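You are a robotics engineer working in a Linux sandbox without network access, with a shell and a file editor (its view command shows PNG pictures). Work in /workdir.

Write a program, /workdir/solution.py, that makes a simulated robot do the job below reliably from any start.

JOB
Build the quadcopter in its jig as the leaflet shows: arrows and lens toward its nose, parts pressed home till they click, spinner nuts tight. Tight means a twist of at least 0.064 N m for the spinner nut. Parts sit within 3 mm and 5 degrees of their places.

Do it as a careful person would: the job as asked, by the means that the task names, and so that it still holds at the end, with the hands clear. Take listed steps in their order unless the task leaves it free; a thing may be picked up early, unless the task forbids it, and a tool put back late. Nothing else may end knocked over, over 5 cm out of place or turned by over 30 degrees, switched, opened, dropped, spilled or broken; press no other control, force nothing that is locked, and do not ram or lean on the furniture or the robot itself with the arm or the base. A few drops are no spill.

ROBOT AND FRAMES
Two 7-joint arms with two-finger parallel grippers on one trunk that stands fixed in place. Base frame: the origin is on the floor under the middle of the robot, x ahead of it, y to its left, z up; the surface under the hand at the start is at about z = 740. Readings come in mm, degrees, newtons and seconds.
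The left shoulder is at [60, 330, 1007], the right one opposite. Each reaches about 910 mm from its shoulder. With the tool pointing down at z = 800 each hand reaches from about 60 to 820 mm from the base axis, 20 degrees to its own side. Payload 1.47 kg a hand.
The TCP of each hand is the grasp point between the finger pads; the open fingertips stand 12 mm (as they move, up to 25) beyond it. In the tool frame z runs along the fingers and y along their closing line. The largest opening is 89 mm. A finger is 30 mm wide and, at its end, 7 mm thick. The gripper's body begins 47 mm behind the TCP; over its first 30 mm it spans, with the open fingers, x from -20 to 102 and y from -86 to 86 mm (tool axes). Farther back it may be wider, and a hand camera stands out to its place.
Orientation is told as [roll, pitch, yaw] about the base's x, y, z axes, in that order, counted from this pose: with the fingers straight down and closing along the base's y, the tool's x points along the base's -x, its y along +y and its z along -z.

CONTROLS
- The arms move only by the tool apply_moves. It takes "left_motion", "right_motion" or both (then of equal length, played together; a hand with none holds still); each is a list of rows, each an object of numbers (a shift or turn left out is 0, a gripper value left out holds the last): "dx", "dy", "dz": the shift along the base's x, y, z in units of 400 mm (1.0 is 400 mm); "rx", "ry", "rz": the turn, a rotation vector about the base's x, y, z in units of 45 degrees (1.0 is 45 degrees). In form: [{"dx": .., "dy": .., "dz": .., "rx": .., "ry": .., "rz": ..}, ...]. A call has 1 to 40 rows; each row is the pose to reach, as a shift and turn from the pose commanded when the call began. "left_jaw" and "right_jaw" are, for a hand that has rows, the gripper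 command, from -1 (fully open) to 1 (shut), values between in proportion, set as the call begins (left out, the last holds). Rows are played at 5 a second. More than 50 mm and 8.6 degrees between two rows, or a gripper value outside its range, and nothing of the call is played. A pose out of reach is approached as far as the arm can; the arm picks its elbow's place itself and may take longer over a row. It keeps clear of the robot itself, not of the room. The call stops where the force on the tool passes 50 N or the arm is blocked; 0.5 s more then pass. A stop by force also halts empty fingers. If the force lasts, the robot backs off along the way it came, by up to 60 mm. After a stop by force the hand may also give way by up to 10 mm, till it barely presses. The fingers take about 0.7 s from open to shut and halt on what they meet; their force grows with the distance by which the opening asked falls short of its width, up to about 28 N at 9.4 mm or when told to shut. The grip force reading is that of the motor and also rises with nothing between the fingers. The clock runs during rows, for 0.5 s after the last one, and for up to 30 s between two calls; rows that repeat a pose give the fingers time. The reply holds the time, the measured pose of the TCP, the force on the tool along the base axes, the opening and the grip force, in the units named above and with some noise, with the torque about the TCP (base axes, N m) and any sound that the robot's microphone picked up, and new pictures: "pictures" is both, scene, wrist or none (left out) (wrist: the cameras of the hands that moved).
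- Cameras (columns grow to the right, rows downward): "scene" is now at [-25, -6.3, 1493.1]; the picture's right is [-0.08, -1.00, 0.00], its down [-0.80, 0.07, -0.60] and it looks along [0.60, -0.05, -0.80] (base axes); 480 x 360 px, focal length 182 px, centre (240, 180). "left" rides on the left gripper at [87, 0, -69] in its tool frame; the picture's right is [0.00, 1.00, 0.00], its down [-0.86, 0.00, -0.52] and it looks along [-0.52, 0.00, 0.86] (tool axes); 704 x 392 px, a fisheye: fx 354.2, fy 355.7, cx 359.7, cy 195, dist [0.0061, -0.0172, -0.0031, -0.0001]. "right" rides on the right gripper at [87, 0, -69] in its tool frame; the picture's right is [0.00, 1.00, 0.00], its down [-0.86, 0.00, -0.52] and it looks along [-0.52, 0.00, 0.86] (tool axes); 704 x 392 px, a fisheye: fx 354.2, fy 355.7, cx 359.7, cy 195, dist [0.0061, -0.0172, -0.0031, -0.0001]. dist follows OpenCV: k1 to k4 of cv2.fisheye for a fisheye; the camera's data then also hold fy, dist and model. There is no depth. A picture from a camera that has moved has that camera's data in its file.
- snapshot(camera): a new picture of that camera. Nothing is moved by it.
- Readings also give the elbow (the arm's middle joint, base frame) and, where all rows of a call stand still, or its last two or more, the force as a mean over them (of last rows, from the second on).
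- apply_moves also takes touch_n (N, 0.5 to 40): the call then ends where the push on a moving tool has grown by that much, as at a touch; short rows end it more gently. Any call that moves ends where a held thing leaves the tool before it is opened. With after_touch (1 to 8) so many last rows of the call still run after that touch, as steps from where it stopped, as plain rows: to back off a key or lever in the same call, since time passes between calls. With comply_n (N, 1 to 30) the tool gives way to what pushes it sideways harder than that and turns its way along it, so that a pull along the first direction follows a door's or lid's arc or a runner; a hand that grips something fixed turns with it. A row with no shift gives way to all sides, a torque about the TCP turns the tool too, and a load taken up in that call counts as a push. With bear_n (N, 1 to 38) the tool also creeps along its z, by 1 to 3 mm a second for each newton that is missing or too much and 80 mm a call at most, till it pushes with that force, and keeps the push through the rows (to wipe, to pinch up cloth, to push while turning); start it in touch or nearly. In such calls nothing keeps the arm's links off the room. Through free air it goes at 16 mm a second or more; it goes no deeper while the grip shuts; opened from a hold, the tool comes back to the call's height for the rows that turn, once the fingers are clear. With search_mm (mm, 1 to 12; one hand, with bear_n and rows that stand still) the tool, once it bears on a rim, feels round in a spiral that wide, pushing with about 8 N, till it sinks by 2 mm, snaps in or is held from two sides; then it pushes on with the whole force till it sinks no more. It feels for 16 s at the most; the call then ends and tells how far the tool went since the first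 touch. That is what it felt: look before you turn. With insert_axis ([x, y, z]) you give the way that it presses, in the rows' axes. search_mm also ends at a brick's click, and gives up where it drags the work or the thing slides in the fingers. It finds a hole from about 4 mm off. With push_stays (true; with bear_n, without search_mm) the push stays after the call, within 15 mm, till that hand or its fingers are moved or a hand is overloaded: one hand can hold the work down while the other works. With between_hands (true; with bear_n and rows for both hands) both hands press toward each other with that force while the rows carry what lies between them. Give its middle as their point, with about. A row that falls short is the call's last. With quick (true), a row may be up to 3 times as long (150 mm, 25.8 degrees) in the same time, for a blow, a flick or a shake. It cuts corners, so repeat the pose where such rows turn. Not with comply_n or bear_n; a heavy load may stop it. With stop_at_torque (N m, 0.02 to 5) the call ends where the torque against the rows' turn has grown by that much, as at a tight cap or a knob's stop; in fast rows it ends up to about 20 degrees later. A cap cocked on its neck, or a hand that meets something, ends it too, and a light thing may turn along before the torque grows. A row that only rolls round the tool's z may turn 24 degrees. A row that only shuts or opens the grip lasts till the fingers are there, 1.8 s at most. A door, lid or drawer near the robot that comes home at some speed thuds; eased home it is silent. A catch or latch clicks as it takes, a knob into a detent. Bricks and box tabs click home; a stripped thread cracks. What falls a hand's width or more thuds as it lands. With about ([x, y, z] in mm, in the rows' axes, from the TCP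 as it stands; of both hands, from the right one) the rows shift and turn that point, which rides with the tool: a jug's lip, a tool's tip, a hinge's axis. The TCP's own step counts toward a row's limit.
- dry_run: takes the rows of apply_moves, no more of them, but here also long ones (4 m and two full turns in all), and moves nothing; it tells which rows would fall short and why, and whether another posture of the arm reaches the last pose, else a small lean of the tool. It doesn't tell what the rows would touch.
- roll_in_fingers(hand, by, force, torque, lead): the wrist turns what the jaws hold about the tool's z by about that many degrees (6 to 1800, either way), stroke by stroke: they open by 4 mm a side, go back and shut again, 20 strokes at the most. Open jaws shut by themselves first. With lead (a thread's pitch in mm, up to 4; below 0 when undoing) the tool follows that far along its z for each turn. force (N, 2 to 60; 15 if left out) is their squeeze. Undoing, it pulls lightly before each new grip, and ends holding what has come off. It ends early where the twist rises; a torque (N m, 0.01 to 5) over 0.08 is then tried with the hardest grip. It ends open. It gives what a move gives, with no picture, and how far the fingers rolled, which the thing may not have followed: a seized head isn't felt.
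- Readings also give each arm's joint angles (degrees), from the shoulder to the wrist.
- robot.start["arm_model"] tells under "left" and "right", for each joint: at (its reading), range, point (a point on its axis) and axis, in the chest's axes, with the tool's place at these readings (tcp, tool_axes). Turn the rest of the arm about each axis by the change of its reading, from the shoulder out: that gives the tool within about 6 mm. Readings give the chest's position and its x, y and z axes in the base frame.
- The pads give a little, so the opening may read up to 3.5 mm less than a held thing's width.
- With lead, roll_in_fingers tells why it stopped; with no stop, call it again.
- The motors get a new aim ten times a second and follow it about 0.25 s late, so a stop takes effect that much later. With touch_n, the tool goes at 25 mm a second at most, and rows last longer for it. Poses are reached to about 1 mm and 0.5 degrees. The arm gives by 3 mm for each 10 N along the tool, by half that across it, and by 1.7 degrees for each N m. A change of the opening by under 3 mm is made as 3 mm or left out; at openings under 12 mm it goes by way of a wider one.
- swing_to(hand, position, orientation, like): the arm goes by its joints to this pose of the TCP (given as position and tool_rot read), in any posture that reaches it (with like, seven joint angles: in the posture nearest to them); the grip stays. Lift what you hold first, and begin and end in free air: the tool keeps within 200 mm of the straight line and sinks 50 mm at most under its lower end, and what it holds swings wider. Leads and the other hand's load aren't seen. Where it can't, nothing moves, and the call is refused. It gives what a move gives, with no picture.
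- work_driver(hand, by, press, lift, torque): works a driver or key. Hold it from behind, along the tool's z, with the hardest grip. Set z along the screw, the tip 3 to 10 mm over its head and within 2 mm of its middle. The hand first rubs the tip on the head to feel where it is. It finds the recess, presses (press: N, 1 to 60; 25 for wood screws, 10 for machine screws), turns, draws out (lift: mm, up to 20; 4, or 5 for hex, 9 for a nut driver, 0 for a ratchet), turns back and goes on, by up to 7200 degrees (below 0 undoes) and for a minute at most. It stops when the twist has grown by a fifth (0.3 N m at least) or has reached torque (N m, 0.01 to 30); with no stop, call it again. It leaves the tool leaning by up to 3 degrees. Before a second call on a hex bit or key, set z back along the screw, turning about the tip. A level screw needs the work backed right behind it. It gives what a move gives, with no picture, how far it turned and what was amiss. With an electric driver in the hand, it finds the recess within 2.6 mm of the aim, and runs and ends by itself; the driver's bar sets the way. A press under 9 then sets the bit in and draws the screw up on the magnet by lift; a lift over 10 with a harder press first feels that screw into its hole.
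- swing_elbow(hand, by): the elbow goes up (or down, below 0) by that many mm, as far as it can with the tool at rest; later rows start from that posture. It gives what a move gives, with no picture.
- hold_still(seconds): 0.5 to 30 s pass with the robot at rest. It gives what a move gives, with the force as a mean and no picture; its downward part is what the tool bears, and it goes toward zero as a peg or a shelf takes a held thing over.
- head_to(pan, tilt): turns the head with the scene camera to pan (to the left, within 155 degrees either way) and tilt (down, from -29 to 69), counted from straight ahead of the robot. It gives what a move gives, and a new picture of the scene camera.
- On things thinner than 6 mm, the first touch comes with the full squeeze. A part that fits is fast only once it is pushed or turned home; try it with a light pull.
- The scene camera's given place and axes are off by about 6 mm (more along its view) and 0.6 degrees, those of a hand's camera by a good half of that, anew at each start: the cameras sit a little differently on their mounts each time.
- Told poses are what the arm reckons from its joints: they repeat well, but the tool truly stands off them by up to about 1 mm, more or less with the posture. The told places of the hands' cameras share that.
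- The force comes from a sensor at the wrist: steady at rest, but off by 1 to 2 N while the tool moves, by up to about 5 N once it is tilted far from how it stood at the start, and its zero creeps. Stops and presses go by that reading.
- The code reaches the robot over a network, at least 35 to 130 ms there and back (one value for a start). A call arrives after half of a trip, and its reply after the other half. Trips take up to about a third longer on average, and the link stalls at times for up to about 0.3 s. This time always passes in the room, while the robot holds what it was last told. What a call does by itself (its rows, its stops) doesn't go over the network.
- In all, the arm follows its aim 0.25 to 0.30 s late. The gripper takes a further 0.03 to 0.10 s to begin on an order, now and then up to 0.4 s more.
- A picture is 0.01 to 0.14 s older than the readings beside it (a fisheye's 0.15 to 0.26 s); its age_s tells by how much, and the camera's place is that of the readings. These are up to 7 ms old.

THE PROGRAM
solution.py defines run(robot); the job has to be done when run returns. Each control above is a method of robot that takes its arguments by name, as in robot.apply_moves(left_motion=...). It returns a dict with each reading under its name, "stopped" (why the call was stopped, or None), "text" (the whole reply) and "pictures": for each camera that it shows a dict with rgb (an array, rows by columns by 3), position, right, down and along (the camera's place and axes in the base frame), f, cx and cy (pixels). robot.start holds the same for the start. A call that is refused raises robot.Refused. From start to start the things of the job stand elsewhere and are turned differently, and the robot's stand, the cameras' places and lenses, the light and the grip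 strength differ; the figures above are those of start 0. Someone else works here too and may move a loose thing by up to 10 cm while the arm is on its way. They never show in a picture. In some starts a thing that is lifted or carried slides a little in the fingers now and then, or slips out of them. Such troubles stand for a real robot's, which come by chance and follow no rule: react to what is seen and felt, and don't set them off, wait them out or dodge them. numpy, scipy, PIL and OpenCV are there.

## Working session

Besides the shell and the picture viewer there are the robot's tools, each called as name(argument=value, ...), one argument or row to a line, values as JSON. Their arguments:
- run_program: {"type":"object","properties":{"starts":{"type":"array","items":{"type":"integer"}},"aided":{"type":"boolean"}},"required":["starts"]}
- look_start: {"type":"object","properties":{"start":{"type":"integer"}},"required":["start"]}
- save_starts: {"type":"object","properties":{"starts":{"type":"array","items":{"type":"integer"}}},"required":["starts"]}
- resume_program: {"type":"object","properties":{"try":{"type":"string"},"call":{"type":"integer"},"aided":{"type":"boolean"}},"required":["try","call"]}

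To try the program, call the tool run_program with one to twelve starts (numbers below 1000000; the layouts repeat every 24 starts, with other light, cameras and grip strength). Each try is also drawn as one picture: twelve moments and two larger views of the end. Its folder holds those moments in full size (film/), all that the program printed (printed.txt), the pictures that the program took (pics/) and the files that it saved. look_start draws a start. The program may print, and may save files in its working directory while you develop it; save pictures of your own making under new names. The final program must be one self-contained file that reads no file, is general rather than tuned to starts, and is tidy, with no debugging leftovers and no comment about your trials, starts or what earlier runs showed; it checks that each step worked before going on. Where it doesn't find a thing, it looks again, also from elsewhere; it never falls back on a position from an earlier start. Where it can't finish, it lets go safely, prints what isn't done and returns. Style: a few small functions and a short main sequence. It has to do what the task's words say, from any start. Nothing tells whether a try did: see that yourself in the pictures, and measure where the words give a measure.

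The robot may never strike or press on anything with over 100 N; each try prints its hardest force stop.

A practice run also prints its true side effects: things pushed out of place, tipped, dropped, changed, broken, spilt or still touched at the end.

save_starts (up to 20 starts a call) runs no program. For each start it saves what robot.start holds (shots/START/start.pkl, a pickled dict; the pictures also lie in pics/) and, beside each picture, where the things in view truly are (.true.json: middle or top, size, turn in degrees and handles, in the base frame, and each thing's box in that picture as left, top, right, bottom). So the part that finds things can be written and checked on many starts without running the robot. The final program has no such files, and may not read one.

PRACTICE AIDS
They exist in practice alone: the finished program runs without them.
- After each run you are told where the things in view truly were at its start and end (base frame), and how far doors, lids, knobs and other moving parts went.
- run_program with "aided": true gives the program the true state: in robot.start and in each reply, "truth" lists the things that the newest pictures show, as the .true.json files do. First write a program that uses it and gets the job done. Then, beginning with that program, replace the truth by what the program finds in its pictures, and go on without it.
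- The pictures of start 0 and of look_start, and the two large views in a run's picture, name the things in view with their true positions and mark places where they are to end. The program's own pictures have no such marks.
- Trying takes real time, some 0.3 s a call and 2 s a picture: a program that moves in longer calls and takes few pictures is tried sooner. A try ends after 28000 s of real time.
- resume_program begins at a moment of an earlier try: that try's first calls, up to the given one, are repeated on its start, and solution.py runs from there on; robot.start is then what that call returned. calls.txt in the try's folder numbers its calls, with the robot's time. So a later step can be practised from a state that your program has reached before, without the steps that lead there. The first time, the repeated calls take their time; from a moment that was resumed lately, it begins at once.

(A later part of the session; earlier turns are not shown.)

```bash
cd /workdir; cat src/60_plan.py src/70_work.py
```

```text
# ---------------------------------------------------------------- planning

CORNER = np.array([-100, -800])
LEAST_PLAY, USUAL_PLAY = 5, 10
SWING = np.array([50, 35, 35, 45, 60, 45, 150])
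# Ways to bend a route, as changes of the joint angles: inward, upward, and by folding the arm. The smallest come first.
ARCHES = sorted((np.array([inward, -rise - 0.6 * fold, 0, fold, 0, 0, 0]) for inward, rise, fold
                 in product((0, 12, 25, -12), (0, 2, 4, 7, 10, 14, 19, 25, 32), (0, 12, 25, 45))), key=np.linalg.norm)


def lattice(spans, pitch):
    """Points all over the surface of a box."""
    points = np.array(list(product(*[np.linspace(a, b, int((b - a) / pitch) + 2) for a, b in spans])))
    return points[(np.isclose(points, points.min(0)) | np.isclose(points, points.max(0))).any(1)]


@cache
def gripper_points(opening, shut):
    """Points on the fingers, and points on the rest of the gripper."""
    boxes = gripper_boxes(opening, shut)
    return np.vstack([lattice(spans, 6.5) for spans in boxes[:4]]), np.vstack([lattice(spans, 18) for spans in boxes[4:]])


class Terrain:
    """How high things stand over each spot of the table, taken with a narrow and with a wide margin round them."""

    def __init__(self, bodies, tops, margin):
        heights = np.full((1300, 1600), TABLE, np.float32)
        heights[self.cells(tops)] = tops[:, 2]
        heights = cv2.dilate(heights, np.ones((7, 7), np.uint8))
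        drawn = np.zeros_like(heights)
        for corners in sorted(bodies, key=lambda corners: corners[:, 2].max()):
            cv2.fillConvexPoly(drawn, cv2.convexHull(np.column_stack(self.cells(corners)[::-1])), corners[:, 2].max())
        heights = np.maximum(heights, drawn)
        self.narrow, self.wide = cv2.dilate(heights, disc(5)), cv2.dilate(heights, np.ones((2 * margin + 1,) * 2, np.uint8))

    @staticmethod
    def cells(points):
        return tuple(np.clip(points[..., k] - CORNER[k] + 0.5, 0, end).astype(np.int32) for k, end in enumerate((1299, 1599)))

    def headroom(self, heights, poses, points):
        """For each pose, how far the points that ride with it stay above everything."""
        placed = points @ poses[:, :3, :3].transpose(0, 2, 1) + poses[:, None, :3, 3]
        return (placed[..., 2] - heights[self.cells(placed)]).min(1, initial=np.inf)

    def cost(self, side, poses, width):
        """How awkward it is to grip or let go something this wide at each tool pose; infinite where it can't be done."""
        costs = strain(side, poses) + 0.3 * strain(side, poses @ shift(z=-STANDOFF))
        (tight, body), (fingers, _) = (gripper_points(width + play, width + 3) for play in (LEAST_PLAY, USUAL_PLAY))
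        for heights, points, least, price in ((self.wide, body, 6, np.inf), (self.narrow, tight, 0.45, np.inf),
                                              (self.narrow, fingers, 0.45, 0.5), (self.wide, fingers, 0.45, 0.4)):
            open_still = np.flatnonzero(np.isfinite(costs))
            costs[open_still[self.headroom(heights, poses[open_still], points) < least]] += price
        return costs

    def opening(self, pose, width):
        """How wide to open the fingers at this pose, round something this wide."""
        fingers = gripper_points(width + USUAL_PLAY, width + 3)[0]
        return width + (USUAL_PLAY if self.headroom(self.narrow, pose[None], fingers)[0] > 0 else LEAST_PLAY)


Grips = namedtuple("Grips", "tools widths tips costs central")


@cache
def grips(name):
    """The ways to hold a kind of part: tool poses in its axes, the corners of the fingertips, and how poor each is."""
    kind, rows = KINDS[name], []
    tilts = sorted({*range(-180, 180, 10), *range(-25, 26, 10)})
    for rank, (axis, corners) in enumerate(kind.pinches):
        width, middle = np.ptp(corners[:, "xyz".index(axis)]), corners.mean(0)
        face = lattice(zip(corners.min(0), corners.max(0)), 4)
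        closing = {"y": LEVEL, "x": turn(z=90), "z": turn(x=90)}[axis]
        for tilt, side in product(tilts, ONE_WAY if kind.twins is ROUND else TWO_WAYS):
            toward = shift(*middle) @ closing @ side @ turn(y=tilt) @ DOWN
            x, _, z = carry(inverse(toward), face).T
            for across, depth in product((0, -5, 5, -8, 8, -11, 11), (-3, -2, 0, 1, 2, 3, 4, 5, 7, 9)):
                within = np.clip(np.minimum(15 - abs(x - across), depth - z), 0, 4) / 4
                if within.max() > 0.7 and within.mean() > 0.05:
                    tips = toward @ shift(across, 0, depth)
                    rows.append((tips @ shift(z=-fingertips(width)), width, carry(tips, box(30.6, width + LEAST_PLAY + 14, 0)),
                                 0.3 * rank + 2 * (1 - within.mean()) ** 2 + (0.12 / within.mean()) ** 2 + (across / 14) ** 2, abs(middle[0]) < 10))
    return Grips(*map(np.array, zip(*rows)))


def leaning_costs(pose, choice, most):
    """For each of the grips on a part at this pose, the cost of its lean; infinite if too steep or too low."""
    leans = lean(pose @ choice.tools)
    return np.where((carry(pose, choice.tips)[..., 2].min(1) > TABLE + 0.45) & (leans < most + 1), (leans / most) ** 2, np.inf)


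Move = namedtuple("Move", "cost hand start grip width end")


def plan_move(hand, terrain, part, ends, most_leans, extra=0.0, central=False):
    """The best way for a hand to take a part to one of these poses, which all have the same tilt; or None."""
    tools, widths, _, costs, _ = choice = grips(part.kind.name)
    starts = np.array([part.pose @ twin for twin in part.kind.twins])
    costs = costs + np.where(choice.central >= central, leaning_costs(ends[0], choice, most_leans[1]), np.inf)
    costs = costs + [leaning_costs(start, choice, most_leans[0]) for start in starts]
    which, grip = np.nonzero(np.isfinite(costs))
    costs = costs[which, grip] + strain(hand.side, starts[which] @ tools[grip])
    for failed in [move for move in part.attempts if move.hand is hand]:
        costs += 0.4 * alike(starts[which] @ tools[grip], failed.start @ failed.grip)
    order = np.argsort(costs)[:np.isfinite(costs).sum()]
    tried, moves = set(), []
    for batch in np.array_split(order, len(order) // 250 + 1):
        for width in set(widths[grip[batch]]):
            some = batch[widths[grip[batch]] == width]
            costs[some] += terrain.cost(hand.side, starts[which[some]] @ tools[grip[some]], width)
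        for k in batch[np.argsort(costs[batch])]:
            if np.isfinite(costs[k]) and grip[k] not in tried and len(moves) < 12:
                tried.add(grip[k])
                there = terrain.cost(hand.side, ends @ tools[grip[k]], widths[grip[k]]) + extra
                if np.isfinite(there.min()):
                    moves.append(Move(costs[k] + there.min(), hand, starts[which[k]], tools[grip[k]], widths[grip[k]],
                                      ends[there.argmin()]))
        if moves or len(tried) > 400:
            break
    return cheapest(moves)


def cheapest(moves):
    return min(filter(None, moves), key=lambda move: move.cost, default=None)


def backed_off(side, terrain, pose, points):
    """The nearest pose above or behind this one where the arm is at ease and well clear of everything."""
    poses = np.array([shift(*far * unit(UP - back * pose[:3, 2])) @ pose for far in range(0, 220, 12) for back in (0, 1, 9)])
    room = terrain.headroom(terrain.wide, poses, points)
    return poses[np.argmax(np.minimum(room, 24) - 100 * np.isinf(strain(side, poses)))]


def plan_route(hand, terrain, goal, load):
    """A way to the goal that is clear of everything: where to back off to, and the joint angles to pass from there."""
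    side, points = hand.side, np.vstack([*gripper_points(10 * np.ceil(hand.opening / 10), 0), load])
    ends = np.array([backed_off(side, terrain, pose, points) for pose in (hand.aim, goal)])
    (a, b), enough = joint_angles(side, ends)[0], min(16, terrain.headroom(terrain.wide, ends, points).min() - 3)
    routes = []
    for arch in ARCHES:
        corners = [a, *[a + (b - a) * share + arch for share in (0.1, 0.9) if arch.any()], b]
        stops = np.vstack([a, *[np.linspace(p, q, int(abs((q - p) / SWING).max()) + 2)[1:] for p, q in pairwise(corners)]])
        poses = np.array([tool_pose(side, angles) for p, q in pairwise(stops) for angles in np.linspace(p, q, 12)])
        routes.append((terrain.headroom(terrain.wide, poses, points).min(), stops[1:]))
        if routes[-1][0] > enough:
            break
    room, stops = ranked(routes)[0]
    if room < min(5, enough) or np.isinf(strain(side, ends[1])):
        raise Setback(f"no clear way was found for the {side} hand")
    return ends[0], stops


def follow(hand, goal, start, stops):
    """Takes a route. Its long run goes by the joints, which keeps the elbow up."""
    if distance(hand.aim, start) > 1:
        hand.move(start)
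    for angles in stops:
        hand.swing(tool_pose(hand.side, angles), angles)
    if distance(hand.aim, goal) > 0.3 or twist(hand.aim, goal) > 0.2:
        hand.move(goal)


def viewpoints(hand, point, ranges=(215, 250), rolls=(0, 35, -35, 70, -70, 110, -110)):
    """Tool poses from which the hand's camera looks straight at a point, the better ones first."""
    poses = [(facing(hand.side, point, tilt, roll), span) for span, roll, tilt in product(ranges, rolls, (20, 31, 10, 42, 55, -5, 66))]
    return np.array([shift(*point - carry(pose @ hand.lens, span * UP)) @ pose for pose, span in poses])


def stances(hand, point, depth):
    """Nearly upright tool poses whose axis runs through a point this far beyond the TCP."""
    return np.array([facing(hand.side, point, tilt, roll) @ shift(z=-depth)
                     for tilt, roll in product((0, 2, 4, 6, 9, 12), range(-150, 151, 15))])


# ---------------------------------------------------------------- the bench

SURE, CERTAIN, CLOSE = 0.4, 0.55, 255
SURVEYS = [((480, 330), (800, 430), (770, 70), (480, 70)), ((470, 200), (620, 440), (780, 250), (620, 20))]


class Bench:
    """The two hands, and what is known of the table."""

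    def __init__(self, robot):
        self.hands = [Hand(robot, side) for side in SHOULDERS]
        self.frame, self.fixtures = None, []
        self.parts, self.views, self.clutter = [], [], np.zeros((0, 3))
        self.bounds = box((0, 1000), 1000, 0)

    def others(self, part):
        return [other for other in self.parts if other is not part and not other.lost]

    def terrain(self, hand, but=None, more=(), margin=9):
        """What is in a hand's way: the things on the table, the other hand at home, and all beyond the kit's area."""
        bodies = [carry(thing.pose, solid.corners) for thing in (*self.fixtures, *self.others(but), *more)
                  for solid in thing.shape.solids]
        (_, right, _), (back, left, _) = self.bounds.min(0), self.bounds.max(0)
        idle = next(other.home for other in self.hands if other is not hand)
        bodies += [box((back, 2000), 2000, 4000), box(4000, (left, 1000), 4000), box(4000, (-1000, right), 4000),
                   box((-400, 110), 190, 2000) + idle[:3, 3]]
        return Terrain(bodies, self.clutter, margin)

    def travel(self, hand, goal, part=None, hold=None):
        """Takes a hand to the goal, with the part that it holds, once the other hand is out of the way."""
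        for other in self.hands:
            if other is not hand and distance(other.pose, other.home) > 30:
                follow(other, other.home, *plan_route(other, self.terrain(other), other.home, np.zeros((0, 3))))
        load = carry(hold, part.shape.surface[::4]) if part else np.zeros((0, 3))
        follow(hand, goal, *plan_route(hand, self.terrain(hand, part), goal, load))

    def nearest_first(self, point):
        return sorted(self.hands, key=lambda hand: np.linalg.norm(point - SHOULDERS[hand.side]))

    def gaze(self, point, hands=None, besides=None, **choices):
        """A close view of a point, as a list that is empty if there is none. Besides other views, it is a slanting one."""
        avoided = [] if besides is None else [-UP, *[point - view.camera[:3, 3] for view in besides]]
        for hand in hands or self.nearest_first(point):
            poses, terrain = viewpoints(hand, point, **choices), self.terrain(hand)
            room = terrain.headroom(terrain.wide, poses, np.vstack(gripper_points(FULL_OPENING, 0)))
            for pose in poses[(strain(hand.side, poses) < 0.7) & (room > 25)]:
                if all(angle((pose @ hand.lens)[:3, 2], sight) > 30 for sight in avoided):
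                    self.travel(hand, pose)
                    if hand.opening < 60:
                        hand.grip(FULL_OPENING)
                    return [hand.look()]
        return []

    def survey(self, spots):
        """Views of the whole table from high above. Each hand starts and ends at home."""
        views = []
        for hand in self.hands:
            hand.grip(FULL_OPENING)
            pictures = []
            for x, y in spots:
                hand.swing(viewpoints(hand, np.array([x, y * np.sign(hand.home[1, 3]), TABLE]), [380], [0])[1])
                pictures.append(hand.picture())
            hand.swing(hand.home)
            colours = np.vstack([picture["rgb"][20:240:4, 100:600:4] for picture in pictures]) + 1.0
            hand.cast = np.median(colours / colours.mean(2, keepdims=True), (0, 1)).astype(np.float32)
            views += [View(hand, picture, hand.opening) for picture in pictures]
        return views

    def go_home(self):
        for hand in self.hands:
            if distance(hand.pose, hand.home) > 30:
                self.travel(hand, hand.home)

    def map_table(self, frames):
        """Sets the cameras right on the frame, and maps the rack and whatever else stands about."""
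        self.frame = Thing(FRAME, calibrate(self.views, frames))
        self.fixtures = [self.frame, Thing(JIG, self.frame.pose)]
        self.views = [View(view.hand, view.picture, view.opening) for view in self.views]
        score, pose = find_rack([view.without(self.fixtures) for view in self.views], self.frame.pose)
        if score < SURE:
            raise Setback("the propellers' rack was not found")
        self.fixtures.append(Thing(RACK, pose))
        self.clutter = skyline(self.views)
        self.claim(*self.fixtures)

    def claim(self, *things):
        """Takes known things off the map of unknown ones."""
        self.clutter = self.clutter[gap(self.clutter, np.vstack([thing.points for thing in things])) > 22]

    def get_bearings(self):
        for hand in self.hands:
            hand.swing(raised(hand.home, 50))
        for spots in SURVEYS:
            self.views += self.survey(spots)
            fits = {hand: find_frame([view for view in self.views if view.hand is hand]) for hand in self.hands}
            if all(score > 0.3 for score, _ in fits.values()):
                break
        else:
            raise Setback("the frame was not found")
        self.map_table({hand: pose for hand, (_, pose) in fits.items()})
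        for hand, rolls in product(self.hands, ((-85, -60, -30), (85, 60, 30))):
            self.views += self.gaze(self.frame.middle, [hand], rolls=rolls)
        self.map_table(dict.fromkeys(self.hands, self.frame.pose))

    def seen_apart(self, views, part):
        """The views, blind to the things that might be taken for a part, but not to those that it may lie on."""
        if part.tumbled:
            apart = [other for other in self.others(part) if other.seat is None or other.kind is part.kind]
            return [view.without(apart) for view in views]
        return [view.without(self.fixtures[:2 if part.kind.supplied is ON_RACK else 3] + self.others(part)) for view in views]

    def examine(self, part, point):
        """How well a part fits about this point when seen from close by, as (likeness, pose, views)."""
        close = lambda: [view for view in nearest(self.views, point) if view.range_to(point) < CLOSE]
        for count in range(3 if part.tumbled else 1):
            if len(close()) <= count:
                self.views += self.gaze(point, besides=close() if count else None)
        views = nearest(self.views, point)
        if part.tumbled:
            score, pose = loose_fit(self.seen_apart(views, part), part.kind, point)
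        else:
            score, pose = resting_fit(self.seen_apart(views, part), part.kind, point, part.rests, max(6, part.shape.radius / 4))
        return score - 0.1 * (not close()), pose, views[:2]

    def search(self, part):
        """Looks for a part in the views at hand and checks the likeliest places; tells whether it is found."""
        fits = candidates(self.seen_apart(self.views, part), part, self.frame.middle + box(720, 1140, 0))
        if part.tumbled:
            fits = ranked((score + 0.2 * ramp(np.linalg.norm(point - part.middle), 200, 60), point) for score, point in fits)
        found = [(SURE, None, [])]
        for score, point in fits[:4]:
            if score > 0.6 * SURE and ranked(found)[0][0] < CERTAIN:
                found.append(self.examine(part, point))
        _, pose, views = ranked(found)[0]
        if views:
            part.pose, part.views, part.lost = pose, views, False
            self.claim(part)
        return bool(views)

    def find(self, part):
        """Finds a part, looking again and from elsewhere if need be."""
        for spots in (None, *SURVEYS):
            if spots:
                self.go_home()
                self.views = self.survey(spots)
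            if self.search(part):
                return
        raise Setback(f"the {part.kind.name} was not found")

    def take_stock(self):
        """Finds every part of the kit, those with a colour of their own first."""
        for name, _ in sorted(SEATS, key=lambda seat: KINDS[seat[0]].shape.solids[0].colour not in HUES):
            part = Thing(KINDS[name].shape, None, KINDS[name])
            self.find(part)
            self.parts.append(part)
        area = [thing.middle + box(200, 200, 0) for thing in self.parts]
        self.bounds, self.views = np.vstack([*area, self.frame.middle + box(500, 1140, 0)]), []

    def sight(self, part, view):
        """Corrects the pose of a part by a new view of it."""
        views, expected = self.seen_apart([view, *part.views], part), part.pose
        quarters = range(0, 360 // len(part.kind.twins), 90)
        score, pose = best_fit(views[:1], part.shape, [expected @ turn(z=a) for a in quarters], 6)
        moved = distance(pose, expected) > 4 or twist(pose, expected) > 10
        part.lost = score < SURE or (moved and score < CERTAIN)
        if part.lost:
            raise Setback("it does not lie where it was expected")
        unmoved = distance(pose, expected) < 2 and twist(pose, expected) < 6
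        part.pose, part.views = refine(views, part.shape, pose) if unmoved else pose, [view]

    def recover(self, part):
        """Finds a part that is not where it was."""
        self.views = self.gaze(part.middle * (1, 1, 0) + TABLE * UP, ranges=(300, 250))
        self.find(part)

    def free_spots(self, part, hand, seat):
        """Bare spots of the table in front of the robot, handy for this hand and for the one nearest the seat."""
        spots = np.array(list(product(range(350, 560, 20), range(-340, 341, 20), [TABLE])))
        taken = np.vstack([self.clutter, *[thing.points for thing in self.fixtures + self.others(part)]])
        room = gap(spots, taken) - part.shape.radius
        reach = [np.linalg.norm(spots - SHOULDERS[one.side], axis=1) for one in (hand, self.nearest_first(seat[:3, 3])[0])]
        costs = sum(((span - 500) / 130) ** 2 for span in reach) + (np.clip(70 - room, 0, None) / 35) ** 2
        costs += np.linalg.norm(spots - part.middle, axis=1) / 500 + (np.clip(430 - spots[:, 0], 0, None) / 90) ** 2
        chosen = []
        for k in np.argsort(costs):
            if room[k] > 25 and len(chosen) < 5 and all(np.linalg.norm(spots[k] - spots[j]) > 70 for j in chosen):
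                chosen.append(k)
        return spots[chosen], costs[chosen]

    def plan_fitting(self, part, seat):
        """The best move that takes a part straight to its seat, or None."""
        ends = np.array([self.frame.pose @ seat @ twin for twin in part.kind.twins])
        leans = 50, 65 if part.shape is ANTENNA else 20
        return cheapest(plan_move(hand, self.terrain(hand, part), part, ends, leans, central=True) for hand in self.hands)

    def plan_staging(self, part, seat, **surroundings):
        """The best move that sets a part down at a free spot, as nearly upright as it can be got; or None."""
        kind, seat = part.kind, self.frame.pose @ seat
        rests = list(product(kind.tilts, [0]))
        choices = [(hand, self.terrain(hand, part, **surroundings), *self.free_spots(part, hand, seat)) for hand in self.hands]
        for way in (rests[0], *kind.rocking, *rests[1:]):
            rest, moves = lying_about(kind.shape, np.zeros(3), [way])[0], []
            for hand, terrain, spots, costs in choices:
                ends = np.array([shift(x, y) @ turn(z=a) @ rest for x, y, _ in spots for a in range(0, 360, 20)])
                askew = [min(twist(end @ twin, seat) for twin in kind.twins[::len(kind.twins) // 4 or 1]) for end in ends]
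                averted = 3 * ramp(dot(ends[:, :2, 2], unit(ends[:, :2, 3] - SHOULDERS[hand.side][:2]))[:, 0], -0.3, -1)
                moves.append(plan_move(hand, terrain, part, ends, (65, 70), 0.5 * costs.repeat(18) + np.array(askew) / 180 + averted))
            if any(moves):
                return cheapest(moves)
        return None
```

```bash
cd /workdir; cat src/80_build.py; cat dev/log.py; cat dev/u10.py; cat dev/u9.py
```

```text
# ---------------------------------------------------------------- building

PUSHES, FIRM_PUSHES = (16, 20, 24), (20, 26, 32)
TIGHT, NUT_LEAD, NUT_WIDTH = 0.064, 0.8, 15.6
ATTEMPTS, STROKES = 12, 36


class Builder(Bench):
    """The steps of the work. Each raises a Setback where it fails, with the hand empty and clear."""

    def pick(self, part, move):
        """Takes hold of a part, once a last look has shown it in its place; returns its pose in the tool's axes."""
        hand, grip, part.pose = move.hand, move.grip, move.start
        opening = self.terrain(hand, part).opening(part.pose @ grip, move.width)
        hand.grip(opening)
        self.travel(hand, part.pose @ grip @ shift(z=-STANDOFF))
        self.sight(part, hand.look())
        if distance(part.pose, move.start) > 4 or twist(part.pose, move.start) > 10:
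            raise Setback("it has shifted")
        tool, part.lost = part.pose @ grip, True
        hand.settle(tool @ shift(z=-30))
        hand.feel(tool[:3, 3] - hand.pose[:3, 3], 5)
        least = move.width if abs(grip[0, 3]) < 12 or part.kind.supplied is not ON_RACK else 0
        if distance(hand.pose, tool) > 2.5 or not hand.close_on(least, move.width):
            hand.withdraw(opening)
            raise Setback("the fingers did not get hold of it")
        across, _, deeper = (inverse(tool) @ hand.pose)[:3, 3]
        part.lost, part.views = False, []
        return shift(-across, 0, -deeper) @ inverse(grip)

    def handle(self, part, move, finish):
        """Picks a part up and finishes the move with it. If that fails, the part is put back where it was."""
        part.attempts.append(move)
        hand, hold = move.hand, self.pick(part, move)
        try:
            hand.move(raised(hand.aim, 25), pace=15)
            finish(part, move, hold)
            part.attempts.pop()
        except Setback:
            if hand.holding:
                self.put_back(part, move, hold)
            elif hand.dropped:
                part.pose, part.lost, part.tumbled = hand.pose @ hold, True, True
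            hand.load = None
            raise

    def put_back(self, part, move, hold):
        hand, part.lost, part.tumbled = move.hand, True, True
        try:
            hand.move(raised(hand.aim, 25), pace=15)
            self.set_down(part, move._replace(end=move.start), hold)
        except Setback:
            if hand.holding:
                hand.feel(-hand.pose[2, 3] * UP + TABLE * UP)
                hand.withdraw(move.width + USUAL_PLAY)
            part.pose = hand.pose @ hold

    def set_down(self, part, move, hold):
        """Sets a held part down, and looks how it has come to rest."""
        hand, tool = move.hand, move.end @ inverse(hold)
        self.travel(hand, raised(tool, 20), part, hold)
        hand.feel(tool[:3, 3] - hand.pose[:3, 3] - 1.5 * UP, 3)
        hand.grip(self.terrain(hand, part).opening(tool, move.width))
        part.pose, part.tumbled, part.lost = righted(move.end), True, True
        hand.withdraw()
        self.views = [hand.look()]
        views = self.seen_apart(self.views, part)
        score, pose = best_fit(views, part.shape, [part.pose], 4)
        if score > max(SURE, resting_fit(views, part.kind, part.core, part.rests, 12)[0] - 0.1):
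            part.pose, part.views, part.lost = pose, self.views, False

    def frame_seen(self, views, *hiding):
        """The pose of the frame as these views have it, which takes in the small errors of the arm and the camera."""
        fitted = [part for part in self.parts if part.seat is not None]
        return refine([view.without([*fitted, *hiding]) for view in views], FRAME, self.frame.pose, (1, 1, 0.2, 0.05, 0.05, 0.3))

    def in_hand(self, part, hand, view, hold):
        """Just how a held part sits in the fingers by this view. If it has slid, it is to be gripped anew."""
        shape, pose, axes = part.shape, hand.pose @ hold, hand.pose
        spin = 4 if part.kind.supplied is ON_RACK else 0.5
        if spin > 1:
            pose = scan([view], shape, [pose @ turn(z=a) for a in range(-24, 25, 4)], 0)[0][1]
        firm = refine([view], shape, pose, (1.2, 0.7, 0.2, 0.3, 1, spin), axes)
        slides = [nudge(pose, shape.middle, (0, 0, z, 0, a, 0), axes) for z in (3.5, 5, 7, 10) for a in (-10, -5, 0, 5, 10)]
        score, rival = likeness([view], shape, firm)[0], scan([view], shape, slides, 1.2, axes[:3, :2].T)[0][0]
        if score < 0.5 * SURE or rival > score + 0.04 * len(part.attempts):
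            raise Setback("it has slid in the fingers")
        return inverse(hand.pose) @ firm

    def fit(self, part, move, hold):
        """Brings a held part over its seat, lines it up by a picture, and presses it home."""
        hand, kind, seat = move.hand, part.kind, inverse(self.frame.pose) @ move.end
        self.travel(hand, raised(move.end, kind.entry + 12) @ inverse(hold), part, hold)
        view = hand.look()
        hold = hold if part.shape is NUT else self.in_hand(part, hand, view, hold)
        tool = self.frame_seen([view], Thing(part.shape, hand.pose @ hold)) @ seat @ inverse(hold)
        short = lambda: not hand.clicked and hand.pose[2, 3] - tool[2, 3] > 2.8
        hand.settle(raised(tool, kind.entry + 3))
        zero, hand.clicked = hand.force[2], False
        hand.feel(-(kind.entry + 4) * UP)
        if short():
            hand.press([12], zero, search_mm=4)
        if not (short() or hand.clicked or part.shape is NUT):
            hand.press(PUSHES if kind.clicks else PUSHES[1:2], zero)
        if short() or (hand.dropped and not hand.clicked):
            raise Setback("it did not go into its seat")
        if not hand.clicked and hand.pose[2, 3] < tool[2, 3] - 6:
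            self.offset_seen(part, seat, [hand.look()])
        hand.withdraw(self.terrain(hand, part).opening(tool, move.width))
        part.pose, part.seat = move.end, seat
        self.secure(part, hand)

    def secure(self, part, hand):
        """Sees to it that a part which is in its seat is fast there."""
        try:
            if part.shape is NUT:
                part.loose = not self.tighten(part)
            elif not hand.clicked and (not self.sits_home(part, hand) or part.kind.clicks):
                if not self.push_home(part) and not self.sits_home(part, hand):
                    raise Setback("it does not sit home")
        except Setback:
            part.seat, part.lost, part.tumbled = None, True, True
            raise

    def sits_home(self, part, hand):
        """Whether a part is seen all the way down in its seat. In doubt, a second view decides."""
        views = [hand.look()]
        return self.offset_seen(part, part.seat, views) < 1.5 or \
            self.offset_seen(part, part.seat, views + self.gaze(part.middle, besides=views)) < 2

    def offset_seen(self, part, seat, views):
        """How far above its seat the views show a part."""
        seat = self.frame_seen(views) @ seat
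        score, pose = best_fit(views, part.shape, [raised(seat, z) for z in (0, 2, 4, 7)], 1.2, (0.4, 0.4, 3, 1, 1, 2))
        if score < 0.7 * SURE:
            raise Setback("it is not to be seen in its seat")
        return pose[2, 3] - seat[2, 3]

    def take_stance(self, part, point, depth, width, rolls=(0,)):
        """Brings a hand over a fitted part, along a line through this point; returns the hand and its pose at work."""
        choices = []
        for hand in self.hands:
            poses, terrain = stances(hand, point, fingertips(width) - depth), self.terrain(hand, part)
            costs = np.mean([terrain.cost(hand.side, poses @ turn(z=roll), width) for roll in rolls], 0) + (lean(poses) / 4) ** 2
            choices.append((costs.min() + distance(hand.pose, part.pose) / 500, hand, poses[costs.argmin()]))
        cost, hand, tool = min(choices, key=lambda choice: choice[0])
        if not np.isfinite(cost):
            raise Setback("no hand can get at it")
        hand.grip(width and width + 8)
        self.travel(hand, tool @ shift(z=-STANDOFF))
        tool = self.frame_seen([hand.look()]) @ inverse(self.frame.pose) @ tool
        hand.settle(tool @ shift(z=-18))
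        return hand, tool

    def push_home(self, part):
        """Presses on a fitted part with the shut fingers; tells whether it clicked."""
        hand, _ = self.take_stance(part, carry(part.pose, part.shape.corners[:, 2].max() * UP), -3, 0)
        zero, hand.clicked = hand.force[2], False
        hand.feel(-35 * UP)
        hand.press(FIRM_PUSHES, zero)
        hand.withdraw()
        return hand.clicked

    def tighten(self, nut):
        """Screws a nut down its shaft until the fingers slip on it. Once it bears, its twist is read all along the stroke."""
        hand, tool = self.take_stance(nut, carry(nut.pose, 6.5 * UP), 4, NUT_WIDTH, range(-90, 1, 18))
        hand.settle(tool)
        felt = 0
        for stroke in range(STROKES):
            bearing = felt > 0.5 * TIGHT
            felt = hand.wring(raised(tool, -min(2.5, stroke * NUT_LEAD / 4)), NUT_WIDTH + 8, 11 if bearing else 1)
            if hand.opening < NUT_WIDTH - 3 or (bearing and felt > 1.05 * TIGHT):
                break
        gone = hand.opening < NUT_WIDTH - 3
        hand.withdraw(NUT_WIDTH + 8)
        if gone:
            raise Setback("it is not on its shaft")
        return felt > TIGHT

    def make_room(self, part):
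        """Moves the nearest loose neighbour of a part out of the way, or else the part itself, with less room to spare."""
        for other in sorted(self.others(part), key=lambda other: gap(other.points, part.points).min()):
            move = other.seat is None and gap(other.points, part.points).min() < 45 and self.plan_staging(other, LEVEL)
            if move:
                return self.handle(other, move, self.set_down)
        if move := self.plan_staging(part, LEVEL, margin=3):
            return self.handle(part, move, self.set_down)
        part.lost = True
        raise Setback("no way to grip it was found")

    def persist(self, part, step):
        """Repeats a step with a part until the step tells that it is done."""
        for _ in range(ATTEMPTS):
            try:
                for lost in [other for other in self.parts if other.lost]:
                    self.recover(lost)
                if step():
                    return
            except Setback as setback:
                print(f"Trying the {part.kind.name} again: {setback}.")
        raise Setback(f"the {part.kind.name} could not be fitted")

    def install(self, part, seat):
        """One move toward having the part in its seat; tells whether it is there."""
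        if move := self.plan_fitting(part, seat):
            self.handle(part, move, self.fit)
        elif move := self.plan_staging(part, seat):
            self.handle(part, move, self.set_down)
        else:
            self.make_room(part)
        return part.seat is not None

    def fetch_early(self, part):
        """Moves a part to the front if the parts that are fitted before it would keep the hands from it."""
        last = max(k for k, (name, _) in enumerate(SEATS) if name == part.kind.name)
        earlier = [Thing(KINDS[name].shape, self.frame.pose @ seat) for name, seat in SEATS[:last]]
        if gap(part.middle, self.frame.points) < 110 and not self.plan_staging(part, LEVEL, more=earlier):
            if move := self.plan_staging(part, LEVEL):
                self.handle(part, move, self.set_down)
        return True

    def build(self, step):
        """Does one step of the leaflet. Parts that lie on top of others go first, each to the nearest free seat."""
        free = list(step)
        while free:
            pairs = [(part, k) for part in self.parts for k, (name, _) in enumerate(free)
                     if part.seat is None and part.kind.name == name]
            part, k = min(pairs, key=lambda pair: distance(pair[0].pose, self.frame.pose @ free[pair[1]][1]) - 100 * pair[0].middle[2])
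            seat = free.pop(k)[1]
            self.persist(part, lambda: self.install(part, seat))

    def stand_down(self):
        """Takes the hands clear, and tells what is left to do."""
        for hand in self.hands:
            with suppress(Setback):
                hand.move(raised(hand.aim, 40))
        with suppress(Setback):
            self.go_home()
        left = Counter(name for name, _ in SEATS) - Counter(part.kind.name for part in self.parts if part.seat is not None and not part.loose)
        print(f"Not fitted: {', '.join(f'{n} x {name}' for name, n in left.items())}." if left else "The quadcopter is built.")


def run(robot):
    builder = Builder(robot)
    try:
        builder.get_bearings()
        builder.take_stock()
        for part in builder.parts:
            builder.persist(part, lambda: builder.fetch_early(part))
        for step in LEAFLET:
            builder.build(step)
    except Setback as setback:
        print(f"Stopped: {setback}.")
    builder.stand_down()


# ---- development logging (not part of the final program)
import pickle, time, traceback, builtins
np.set_printoptions(precision=1,suppress=True,linewidth=200)
_F=open('log.txt','w'); _S=dict(clock=0,calls=0,pics=0,t0=time.time(),truth=[],b=None); _V=[]; _T={}
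def log(*a): _F.write(f"[{_S['clock']:.0f}s c{_S['calls']}] "+' '.join(str(x) for x in a)+'\n'); _F.flush()
def print(*a): log('PRINT',*a,(d6(_S['goal'],_S['h'].pose),_S['h'].reply[_S['h'].side+'_joint angles']) if 'short' in a[0] else ''); builtins.print(f"c{_S['calls']}",*a)
def m6(M): return np.r_[M[:3,3],turn_between(np.eye(4),M)].round(1)
def d6(a,b): return np.r_[b[:3,3]-a[:3,3],turn_between(a,b)].round(1)
def pdesc(p): return f"{p.kind.name}@{p.middle.round(1) if p.pose is not None else None} tilt{angle(p.pose[:3,2],UP) if p.pose is not None else 0:.0f}"
def tr(p,at=None):
    at=p.middle if at is None else at
    T=[t for t in _S['truth'] if p.kind.name in t['name'] and 'whip' not in t['name']]
    if not T: return ''
    t=min(T,key=lambda t:np.linalg.norm(at-t['centre'])); return f"truth{np.array(t['centre'])} yaw{t['yaw']} tilt{t['tilt']}"
import functools
def wrap(cls,name,before=None,after=None):
    f=getattr(cls,name) if cls else globals()[name]
    @functools.wraps(f)
    def g(*a,**k):
        if before: before(*a,**k)
        r=f(*a,**k)
        if after: after(r,*a,**k)
        return r
    if cls: setattr(cls,name,g)
    else: globals()[name]=g
def _note(r,h,reply):
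    _S['clock']=reply['clock']; _S['calls']+=1
    if reply.get('truth') and reply.get('pictures'): _S['truth']=reply['truth']
    if reply.get('pictures'): _S['pics']+=1
    if h.stopped and 'changed by as much' not in h.stopped: log('  STOP',h.side,h.stopped.partition(': ')[2][:60] or h.stopped[:60],h.pose[:3,3],h.force,h.opening)
    if reply.get('heard'): log('  heard',reply['heard'])
wrap(Hand,'note',after=_note)
def hs(h): return f"{h.pose[:3,3]} F{h.force} w{h.opening}"
wrap(Hand,'feel',after=lambda r,h,*a,**k:log('  feel',r,hs(h)))
wrap(Hand,'press',after=lambda r,h,*a,**k:log('  press',a,k,h.clicked,_S.get('f'),hs(h)))
def _play(r,h,*a,**k):
    if k.get('bear_n',0)>8: _S['f']=(round(k['bear_n']),h.force[2])
wrap(Hand,'play',after=_play)
wrap(Hand,'close_on',after=lambda r,h,l,w:log('  close',r,w,hs(h)))
wrap(Hand,'wring',after=lambda r,h,e,o,c:log(f'  wring {r:.2f}',c,hs(h),'lean',lean(h.pose).round()) if r>0.025 or c>1 or h.opening<14 else None)
wrap(Hand,'settle',before=lambda h,g:_S.update(goal=g,h=h))
def _look(v,h): _V.append((_S['calls'],h.side,v.picture,h.opening,h.pose,h.mount,h.cast,h.lens)); _T[_S['calls']]=h.reply.get('truth')
wrap(Hand,'look',after=_look)
def _st(b):
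    pickle.dump(dict(frame=b.frame.pose,rack=b.fixtures[2].pose,clutter=b.clutter,bounds=b.bounds,hands=[(h.mount,h.cast,h.lens,h.load) for h in b.hands],parts=[(p.kind.name,p.pose,p.seat,p.tumbled,p.lost) for p in b.parts]),open(f"state_{_S['calls']-2}.pkl",'wb'))
wrap(Builder,'install',before=lambda b,p,s:(_st(b),log('INSTALL',pdesc(p),'seat',s[:3,3],'call',_S['calls']-2)))
wrap(Builder,'handle',before=lambda b,p,m,f:log(' move',f.__name__,pdesc(p),m.hand.side,f'lean {lean(m.start@m.grip):.0f}>{lean(m.end@m.grip):.0f} w{m.width:.0f} cost{m.cost:.1f} end',m.end[:3,3],f'tilt{angle(m.end[:3,2],UP):.0f} tip',carry(m.grip,fingertips(m.width)*UP)))
wrap(Bench,'sight',before=lambda b,p,v:_S.update(p0=p.pose),after=lambda r,b,p,v:log('  sight',d6(_S['p0'],p.pose),f'{likeness([v],p.shape,p.pose)[0]:.2f}',pdesc(p),tr(p)))
wrap(None,'scan',after=lambda r,*a,**k:_S.update(sc=r[0][0]))
wrap(Builder,'in_hand',after=lambda r,b,p,h,v,hold:log('  in hand',d6(hold,r),f'{likeness([v],p.shape,h.pose@r)[0]:.2f} rival {_S["sc"]:.2f}',carry(h.pose@r,p.shape.middle),tr(p,h.pose[:3,3])))
wrap(Builder,'frame_seen',after=lambda r,b,*a:log('  frame',d6(b.frame.pose,r)))
wrap(Builder,'offset_seen',after=lambda r,b,p,s,v:log(f'  offset {r:.1f} {likeness(v,p.shape,p.pose)[0]:.2f}',p.middle,tr(p)))
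wrap(Hand,'withdraw',before=lambda h,*a:log('  withdraw; from aim',(h.pose[:3,3]-_S.get('goal',h.pose)[:3,3])))
wrap(None,'resting_fit',after=lambda r,*a,**k:_S.update(rf=r))
wrap(Bench,'examine',after=lambda r,b,p,pt:log('  examine',r[0]>SURE,pdesc(Thing(p.shape,r[1],p.kind)),f'{r[0]:.2f}',tr(p,pt)))
wrap(Bench,'map_table',after=lambda r,b,f:log('frame',m6(b.frame.pose),'rack',m6(inverse(b.frame.pose)@b.fixtures[2].pose),[m6(h.mount) for h in b.hands]))
wrap(Builder,'set_down',after=lambda r,b,p,m,h:log('  set',not p.lost,pdesc(p),f'{likeness(b.views,p.shape,p.pose)[0]:.2f} rival {_S["rf"][0]:.2f}',tr(p)))
wrap(Builder,'push_home',before=lambda b,p:log(' push home'))
wrap(Builder,'__init__',after=lambda r,b,robot:_S.update(b=b))
def resume(robot,path):
    d=pickle.load(open(path,'rb')); b=Builder.__new__(Builder); b.hands=[]; _S['b']=b
    for side,(mount,cast,lens,load) in zip(SHOULDERS,d['hands']):
        h=Hand.__new__(Hand); h.robot,h.side,h.aim,h.mount,h.cast,h.lens,h.load=robot,side,LEVEL,mount,cast,lens,None
        h.clicked=False; h.note(robot.start); h.home=shift(*SHOULDERS[side])@shift(290)@OUTWARD; b.hands.append(h)
    b.frame,b.clutter,b.bounds,b.parts,b.views=Thing(FRAME,d['frame']),d['clutter'],d['bounds'],[],[]; b.fixtures=[b.frame,Thing(JIG,d['frame']),Thing(RACK,d['rack'])]
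    for name,pose,seat,tumbled,lost in d['parts']:
        p=Thing(KINDS[name].shape,pose,KINDS[name]); p.seat,p.tumbled,p.lost=seat,tumbled,lost; b.parts.append(p)
    _S['calls']=int(path.split('_')[-1][:-4])+2
    return b
_run=run
def run(robot):
    try:
        if robot.start['clock']>5:
            b=resume(robot,RESUME)
            for step in LEAFLET:
                b.build([(n,s) for n,s in step if not any(p.seat is not None and p.kind.name==n and distance(p.seat,s)<1 for p in b.parts)])
            b.stand_down()
        else: _run(robot)
    except Exception:
        log(traceback.format_exc()); builtins.print(traceback.format_exc()[-120:])
    log('END real',round(time.time()-_S['t0']),'cpu',round(time.process_time()),'pics',_S['pics'],'MB',__import__('resource').getrusage(0).ru_maxrss//1024)
    pickle.dump([(c,s,{k:v for k,v in p.items() if k!='rgb'},*r) for c,s,p,*r in _V],open('views.pkl','wb')); pickle.dump(_T,open('truth.pkl','wb'))
VERBOSE=False
class Spy:
    def __init__(s,r): s.r=r; s.Refused=r.Refused; s.start=r.start
    def __getattr__(s,n):
        f=getattr(s.r,n)
        def g(**k):
            side=k.get('hand') or ('left' if 'left_motion' in k else 'right')
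            try: r=f(**k)
            except s.Refused as e: log('  REFUSED',n,str(e)[:200],np.round(k.get('position',0)),np.round(k.get('like',0))); raise
            q=np.array(r[side+'_joint angles'])
            if VERBOSE or (n=='swing_to' and abs(q-k['like']).max()>25): log('   ',n,len(k.get(side+'_motion',[])),np.round(r[side+'_position']),q.round(),np.round(k.get('like',0)),np.round(r[side+'_elbow']))
            return r
        return g
_run2=run
def run(robot): _run2(Spy(robot))
import sys; __name__='x'
exec(open('/workdir/dev/u4.py').read())
def why(b,part,most=65):
    ch=grips(part.kind.name); starts=np.array([part.pose@t for t in part.kind.twins])
    for h in b.hands:
        T=b.terrain(h,part); c=np.array([leaning_costs(s,ch,most) for s in starts]); w,g=np.nonzero(np.isfinite(c)); P=starts[w]@ch.tools[g]
        ok=np.isfinite(strain(h.side,P)); ok2=ok&np.isfinite(strain(h.side,P@shift(z=-50))); out=f'  {h.side} grips {len(P)} reach {ok.sum()} standoff {ok2.sum()}'
        P,W=P[ok2],ch.widths[g][ok2]
        for wd in set(W):
            fin,body=gripper_points(wd+5,wd+3); Q=P[W==wd]; hb,hn,hf=T.headroom(T.wide,Q,body),T.headroom(T.narrow,Q,body),T.headroom(T.narrow,Q,fin)
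            out+=f' | w{wd} lean {lean(Q).min():.0f}-{lean(Q).max():.0f} body {hb.max():.0f} narrow {hn.max():.0f} fingers {hf.max():.1f} both {((hb>6)&(hf>.45)).sum()}'
        print(out)
if len(sys.argv)>1:
  for n,x,y in eval(sys.argv[1]):
    b=world(n); part=min(b.parts,key=lambda p:np.linalg.norm(p.middle[:2]-(x,y))); print(n,part.kind.name); why(b,part)
import sys; __name__='x'
exec(open('/workdir/dev/u4.py').read())
ims=[]
for n,x,y in eval(sys.argv[1]):
    b=world(n); part=min(b.parts,key=lambda p:np.linalg.norm(p.middle[:2]-(x,y)))
    P=pics(f'016_start{n}'); fr,M=pickle.load(open(f'dev/cal_{n}.pkl','rb')); H={s:FakeHand(s,M[s]) for s in('left','right')}
    V=[View(H[s],p,89) for s,p,f in P]; v=nearest(V,part.middle)[0]
    ims.append(draw(v,[(part.shape,part.pose)],part.middle,125,125,2,f'{n} {part.kind.name}'))
    T=b.terrain(b.hands[0],part); i,j=T.cells(part.middle); m=T.narrow[i-83:i+83,j-83:j+83][::-1,::-1]
    im=cv2.applyColorMap(np.clip((m-TABLE)*3,0,255).astype('u1'),cv2.COLORMAP_TURBO); 
    for p in part.points: im[int(np.clip(83-p[0]+part.middle[0],0,165)),int(np.clip(83-p[1]+part.middle[1],0,165))]=255
    ims.append(cv2.resize(im,(250,250),interpolation=cv2.INTER_NEAREST))
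cv2.imwrite('v/a.png',grid(ims,6))
```

```bash
cd /workdir; ls runs/041_start12 runs/041_start12/film runs/041_start12/pics; cat runs/041_start12/calls.txt | tail -8; cat runs/041_start12/log.txt; cat /tmp/mem.txt | tail -5; for s in 13 14 15 20; do tail -1 runs/041_start$s/log.txt; done; ls runs/*.png 2>/dev/null | tail -3
```

```text
runs/041_start12:
calls.txt
film
film.png
log.txt
pics
printed.txt
solution.py
truth.pkl
views.pkl

runs/041_start12/film:
00_0s.png
01_8s.png
02_8s.png
03_14s.png
04_20s.png
05_20s.png
06_26s.png
07_26s.png
08_31s.png
09_36s.png
10_36s.png
11_36s.png

runs/041_start12/pics:
000_left.json
000_left.png
000_right.json
000_right.png
000_scene.json
000_scene.png
006_left.json
006_left.png
009_left.json
009_left.png
011_left.json
011_left.png
014_left.json
014_left.png
019_right.json
019_right.png
15 26.8 s apply_moves
16 28.8 s swing_to
17 29.9 s apply_moves
18 30.9 s apply_moves
19 32.2 s apply_moves
20 33.6 s swing_to
21 35.1 s swing_to
22 36.1 s swing_to
[29s c18]   STOP right the force on the tool passed its limit at 50 N (the readings [ 729.5 -409.5 1034.8] [ 0.3  1.1 -0.5] 88.9
[29s c18] PRINT Stopped: the right arm was stopped: stopped (right hand): the force on the tool passed its limit at 50 N (the readings are from after the stop); the commanded pose is now the measured one. 
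[36s c24] PRINT Not fitted: 4 x motor, 1 x speed controller, 1 x flight controller, 1 x receiver, 1 x camera, 1 x deck, 1 x puck, 1 x antenna, 1 x battery, 2 x pink propeller, 2 x green propeller, 4 x nut. 
[36s c24] END real 20 cpu 1 pics 7 MB 131
311
315
314
314
316
[994s c488] END real 974 cpu 238 pics 78 MB 427
[2808s c1540] END real 2566 cpu 364 pics 185 MB 471
[161s c58] END real 194 cpu 74 pics 19 MB 365
[2307s c1211] END real 2146 cpu 262 pics 121 MB 438
```

View /workdir/runs/041_start12/film.png

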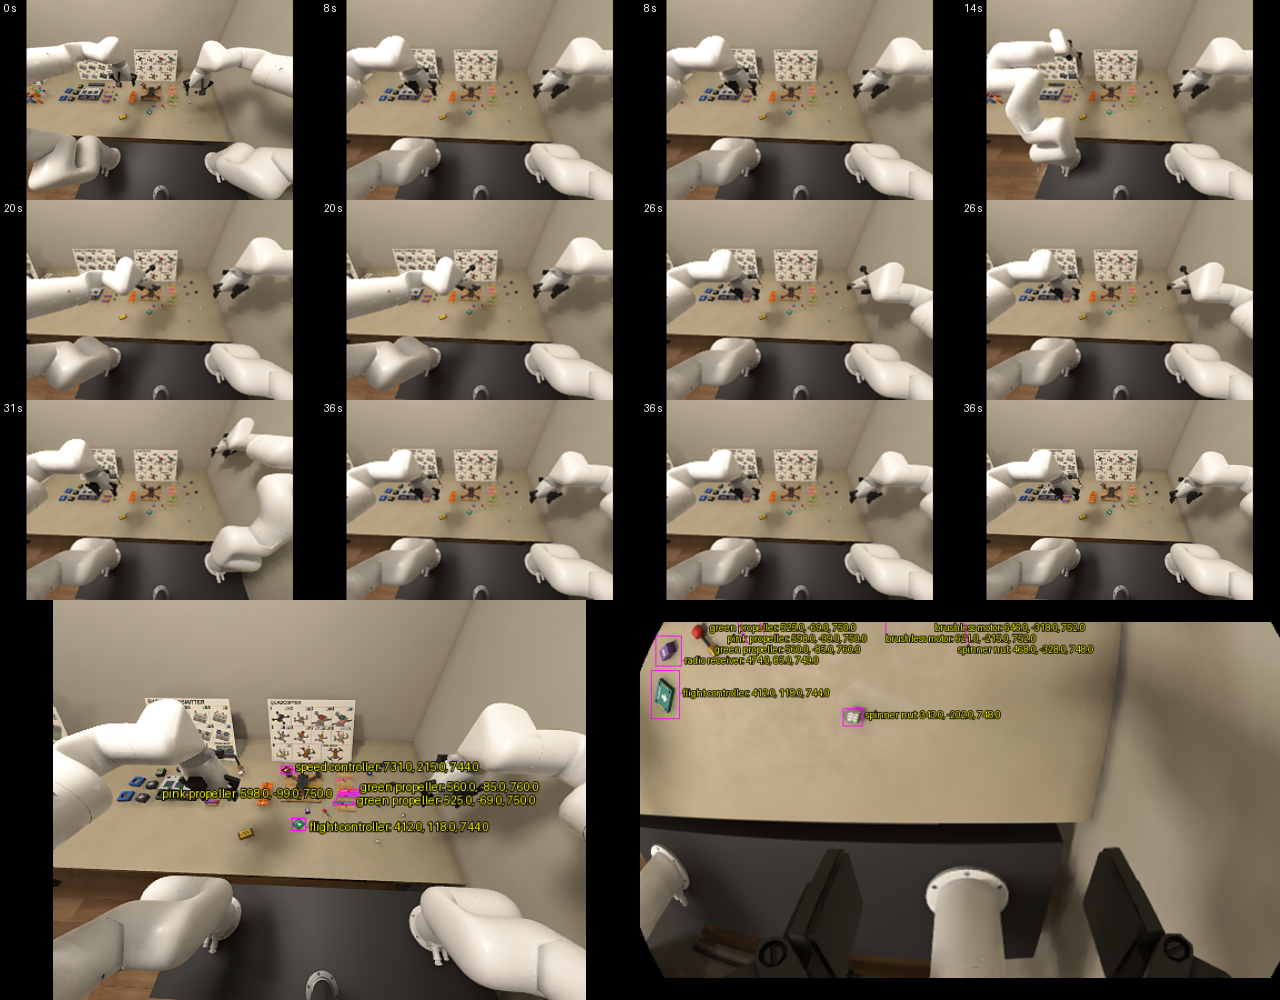

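```bash
cd /workdir; dev/lg 041_start15 0 60 | tail -32; tail -12 runs/041_start15/calls.txt; echo; dev/l 041_start13 395 450 | head -60
```

```text
c24] frame [614.9 -80.5 740 0 0 179.9] rack [-3.5 204.8 0.1 0 0 0 ] [array([0.8, 2.5, -3.1, 0.2, -0.1, -0.1]), array([0 , 2.9, -10.2, 0.2, 0 , 0.2])]
c38] frame [614.9 -80 739 0.1 0 179.9] rack [-3 204.6 1.1 0 0 0.2] [array([-0.4, 3.8, -2.3, 0.3, 0 , -0.1]), array([0 , 0.1, -9.8, -0.2, -0.1, 0.2])]
c40] examine True motor@[391 -182.1 751.9] tilt90 0.65 truth[391 -182 752] yaw31.0 tilt90
c42] examine True motor@[636.6 -458.2 751.9] tilt90 0.65 truth[637 -459 752] yaw32.0 tilt90
c42] examine True motor@[680.5 -367.8 751.9] tilt90 0.67 truth[681 -368 752] yaw11.0 tilt90
c44] examine True motor@[345.8 -274.9 751.9] tilt90 0.61 truth[346 -275 752] yaw86.0 tilt90
c44] examine True speed controller@[493.4 -123 744.2] tilt0 0.85 truth[494 -123 744] yaw-124.0 tilt0
c49] examine True flight controller@[841 102.7 744.2] tilt0 0.83 truth[841 103 744] yaw107.0 tilt0
c52] examine True receiver@[605.5 167.9 749 ] tilt0 0.83 truth[605 168 749] yaw-86.0 tilt0
c52] examine True deck@[567.1 90.1 755.6] tilt0 0.65 truth[566 90 755] yaw-90.0 tilt0
c54] PRINT Stopped: no clear way was found for the right hand 
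c58] PRINT Not fitted: 4 x motor, 1 x speed controller, 1 x flight controller, 1 x receiver, 1 x camera, 1 x deck, 1 x puck, 1 x antenna, 1 x battery, 2 x pink propeller, 2 x green propeller, 4 x nut 
c58] END real 194 cpu 74 pics 19 MB 365
45 135.8 s swing_to
46 137.3 s swing_to
47 138.3 s apply_moves
48 141.9 s swing_to
49 143.2 s swing_to
50 144.2 s apply_moves
51 155.3 s swing_to
52 156.6 s swing_to
53 158.4 s apply_moves
54 159.2 s apply_moves
55 160.2 s swing_to
56 161.2 s swing_to

c395] feel False [565.8 190.5 768.1] F[0 -0.2 0.2] w60.1
c402] in hand [-0.8 0.1 0.4 0 0.3 -0.2] 0.92 rival 0.70 [625.5 20.4 817.8] 
c404] feel True [626.8 20.4 813.3] F[-0.2 -0.2 0.4] w49.9
c406] heard snap
c407] press ((16, 20, 24), np.float64(-0.3)) {} True (20, np.float64(17.2)) [625.3 20.8 811.9] F[0.8 -0.9 2.3] w49.9
c409] move fit puck@[720.8 -107.1 747.9] tilt0 right lean 0>0 w22 cost0.9 end [656.6 20.2 797.9] tilt0 tip [0 0 5]
c417] sight [-0.4 0.5 0 0 0 1.5] 0.73 puck@[720.4 -106.6 747.9] tilt0 
c422] feel False [719.9 -106.3 770.6] F[0.1 -0.3 -0.3] w31.9
c429] in hand [0.1 0.6 0 0 0.6 0 ] 0.43 rival 0.30 [656.4 19.8 822.5] 
c432] feel False [656.5 20.9 829.6] F[-0.6 -0.8 2.5] w22.0
c434] heard snap
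c435] press ((16, 20, 24), np.float64(-0.4)) {} True (20, np.float64(18.8)) [656.2 20.4 828.2] F[2.6 0.3 1.5] w22.0
c437] PRINT Trying the antenna again: no way to grip it was found 
c442] examine True antenna@[735.4 -57 746.9] tilt86 0.71 
c442] PRINT Trying the antenna again: no way to grip it was found 
c446] examine True antenna@[735.2 -56.7 746.9] tilt86 0.72 
c446] PRINT Trying the antenna again: no way to grip it was found 
c450] examine True antenna@[735.4 -56.6 746.9] tilt86 0.71 
c450] PRINT Trying the antenna again: no way to grip it was found 
```

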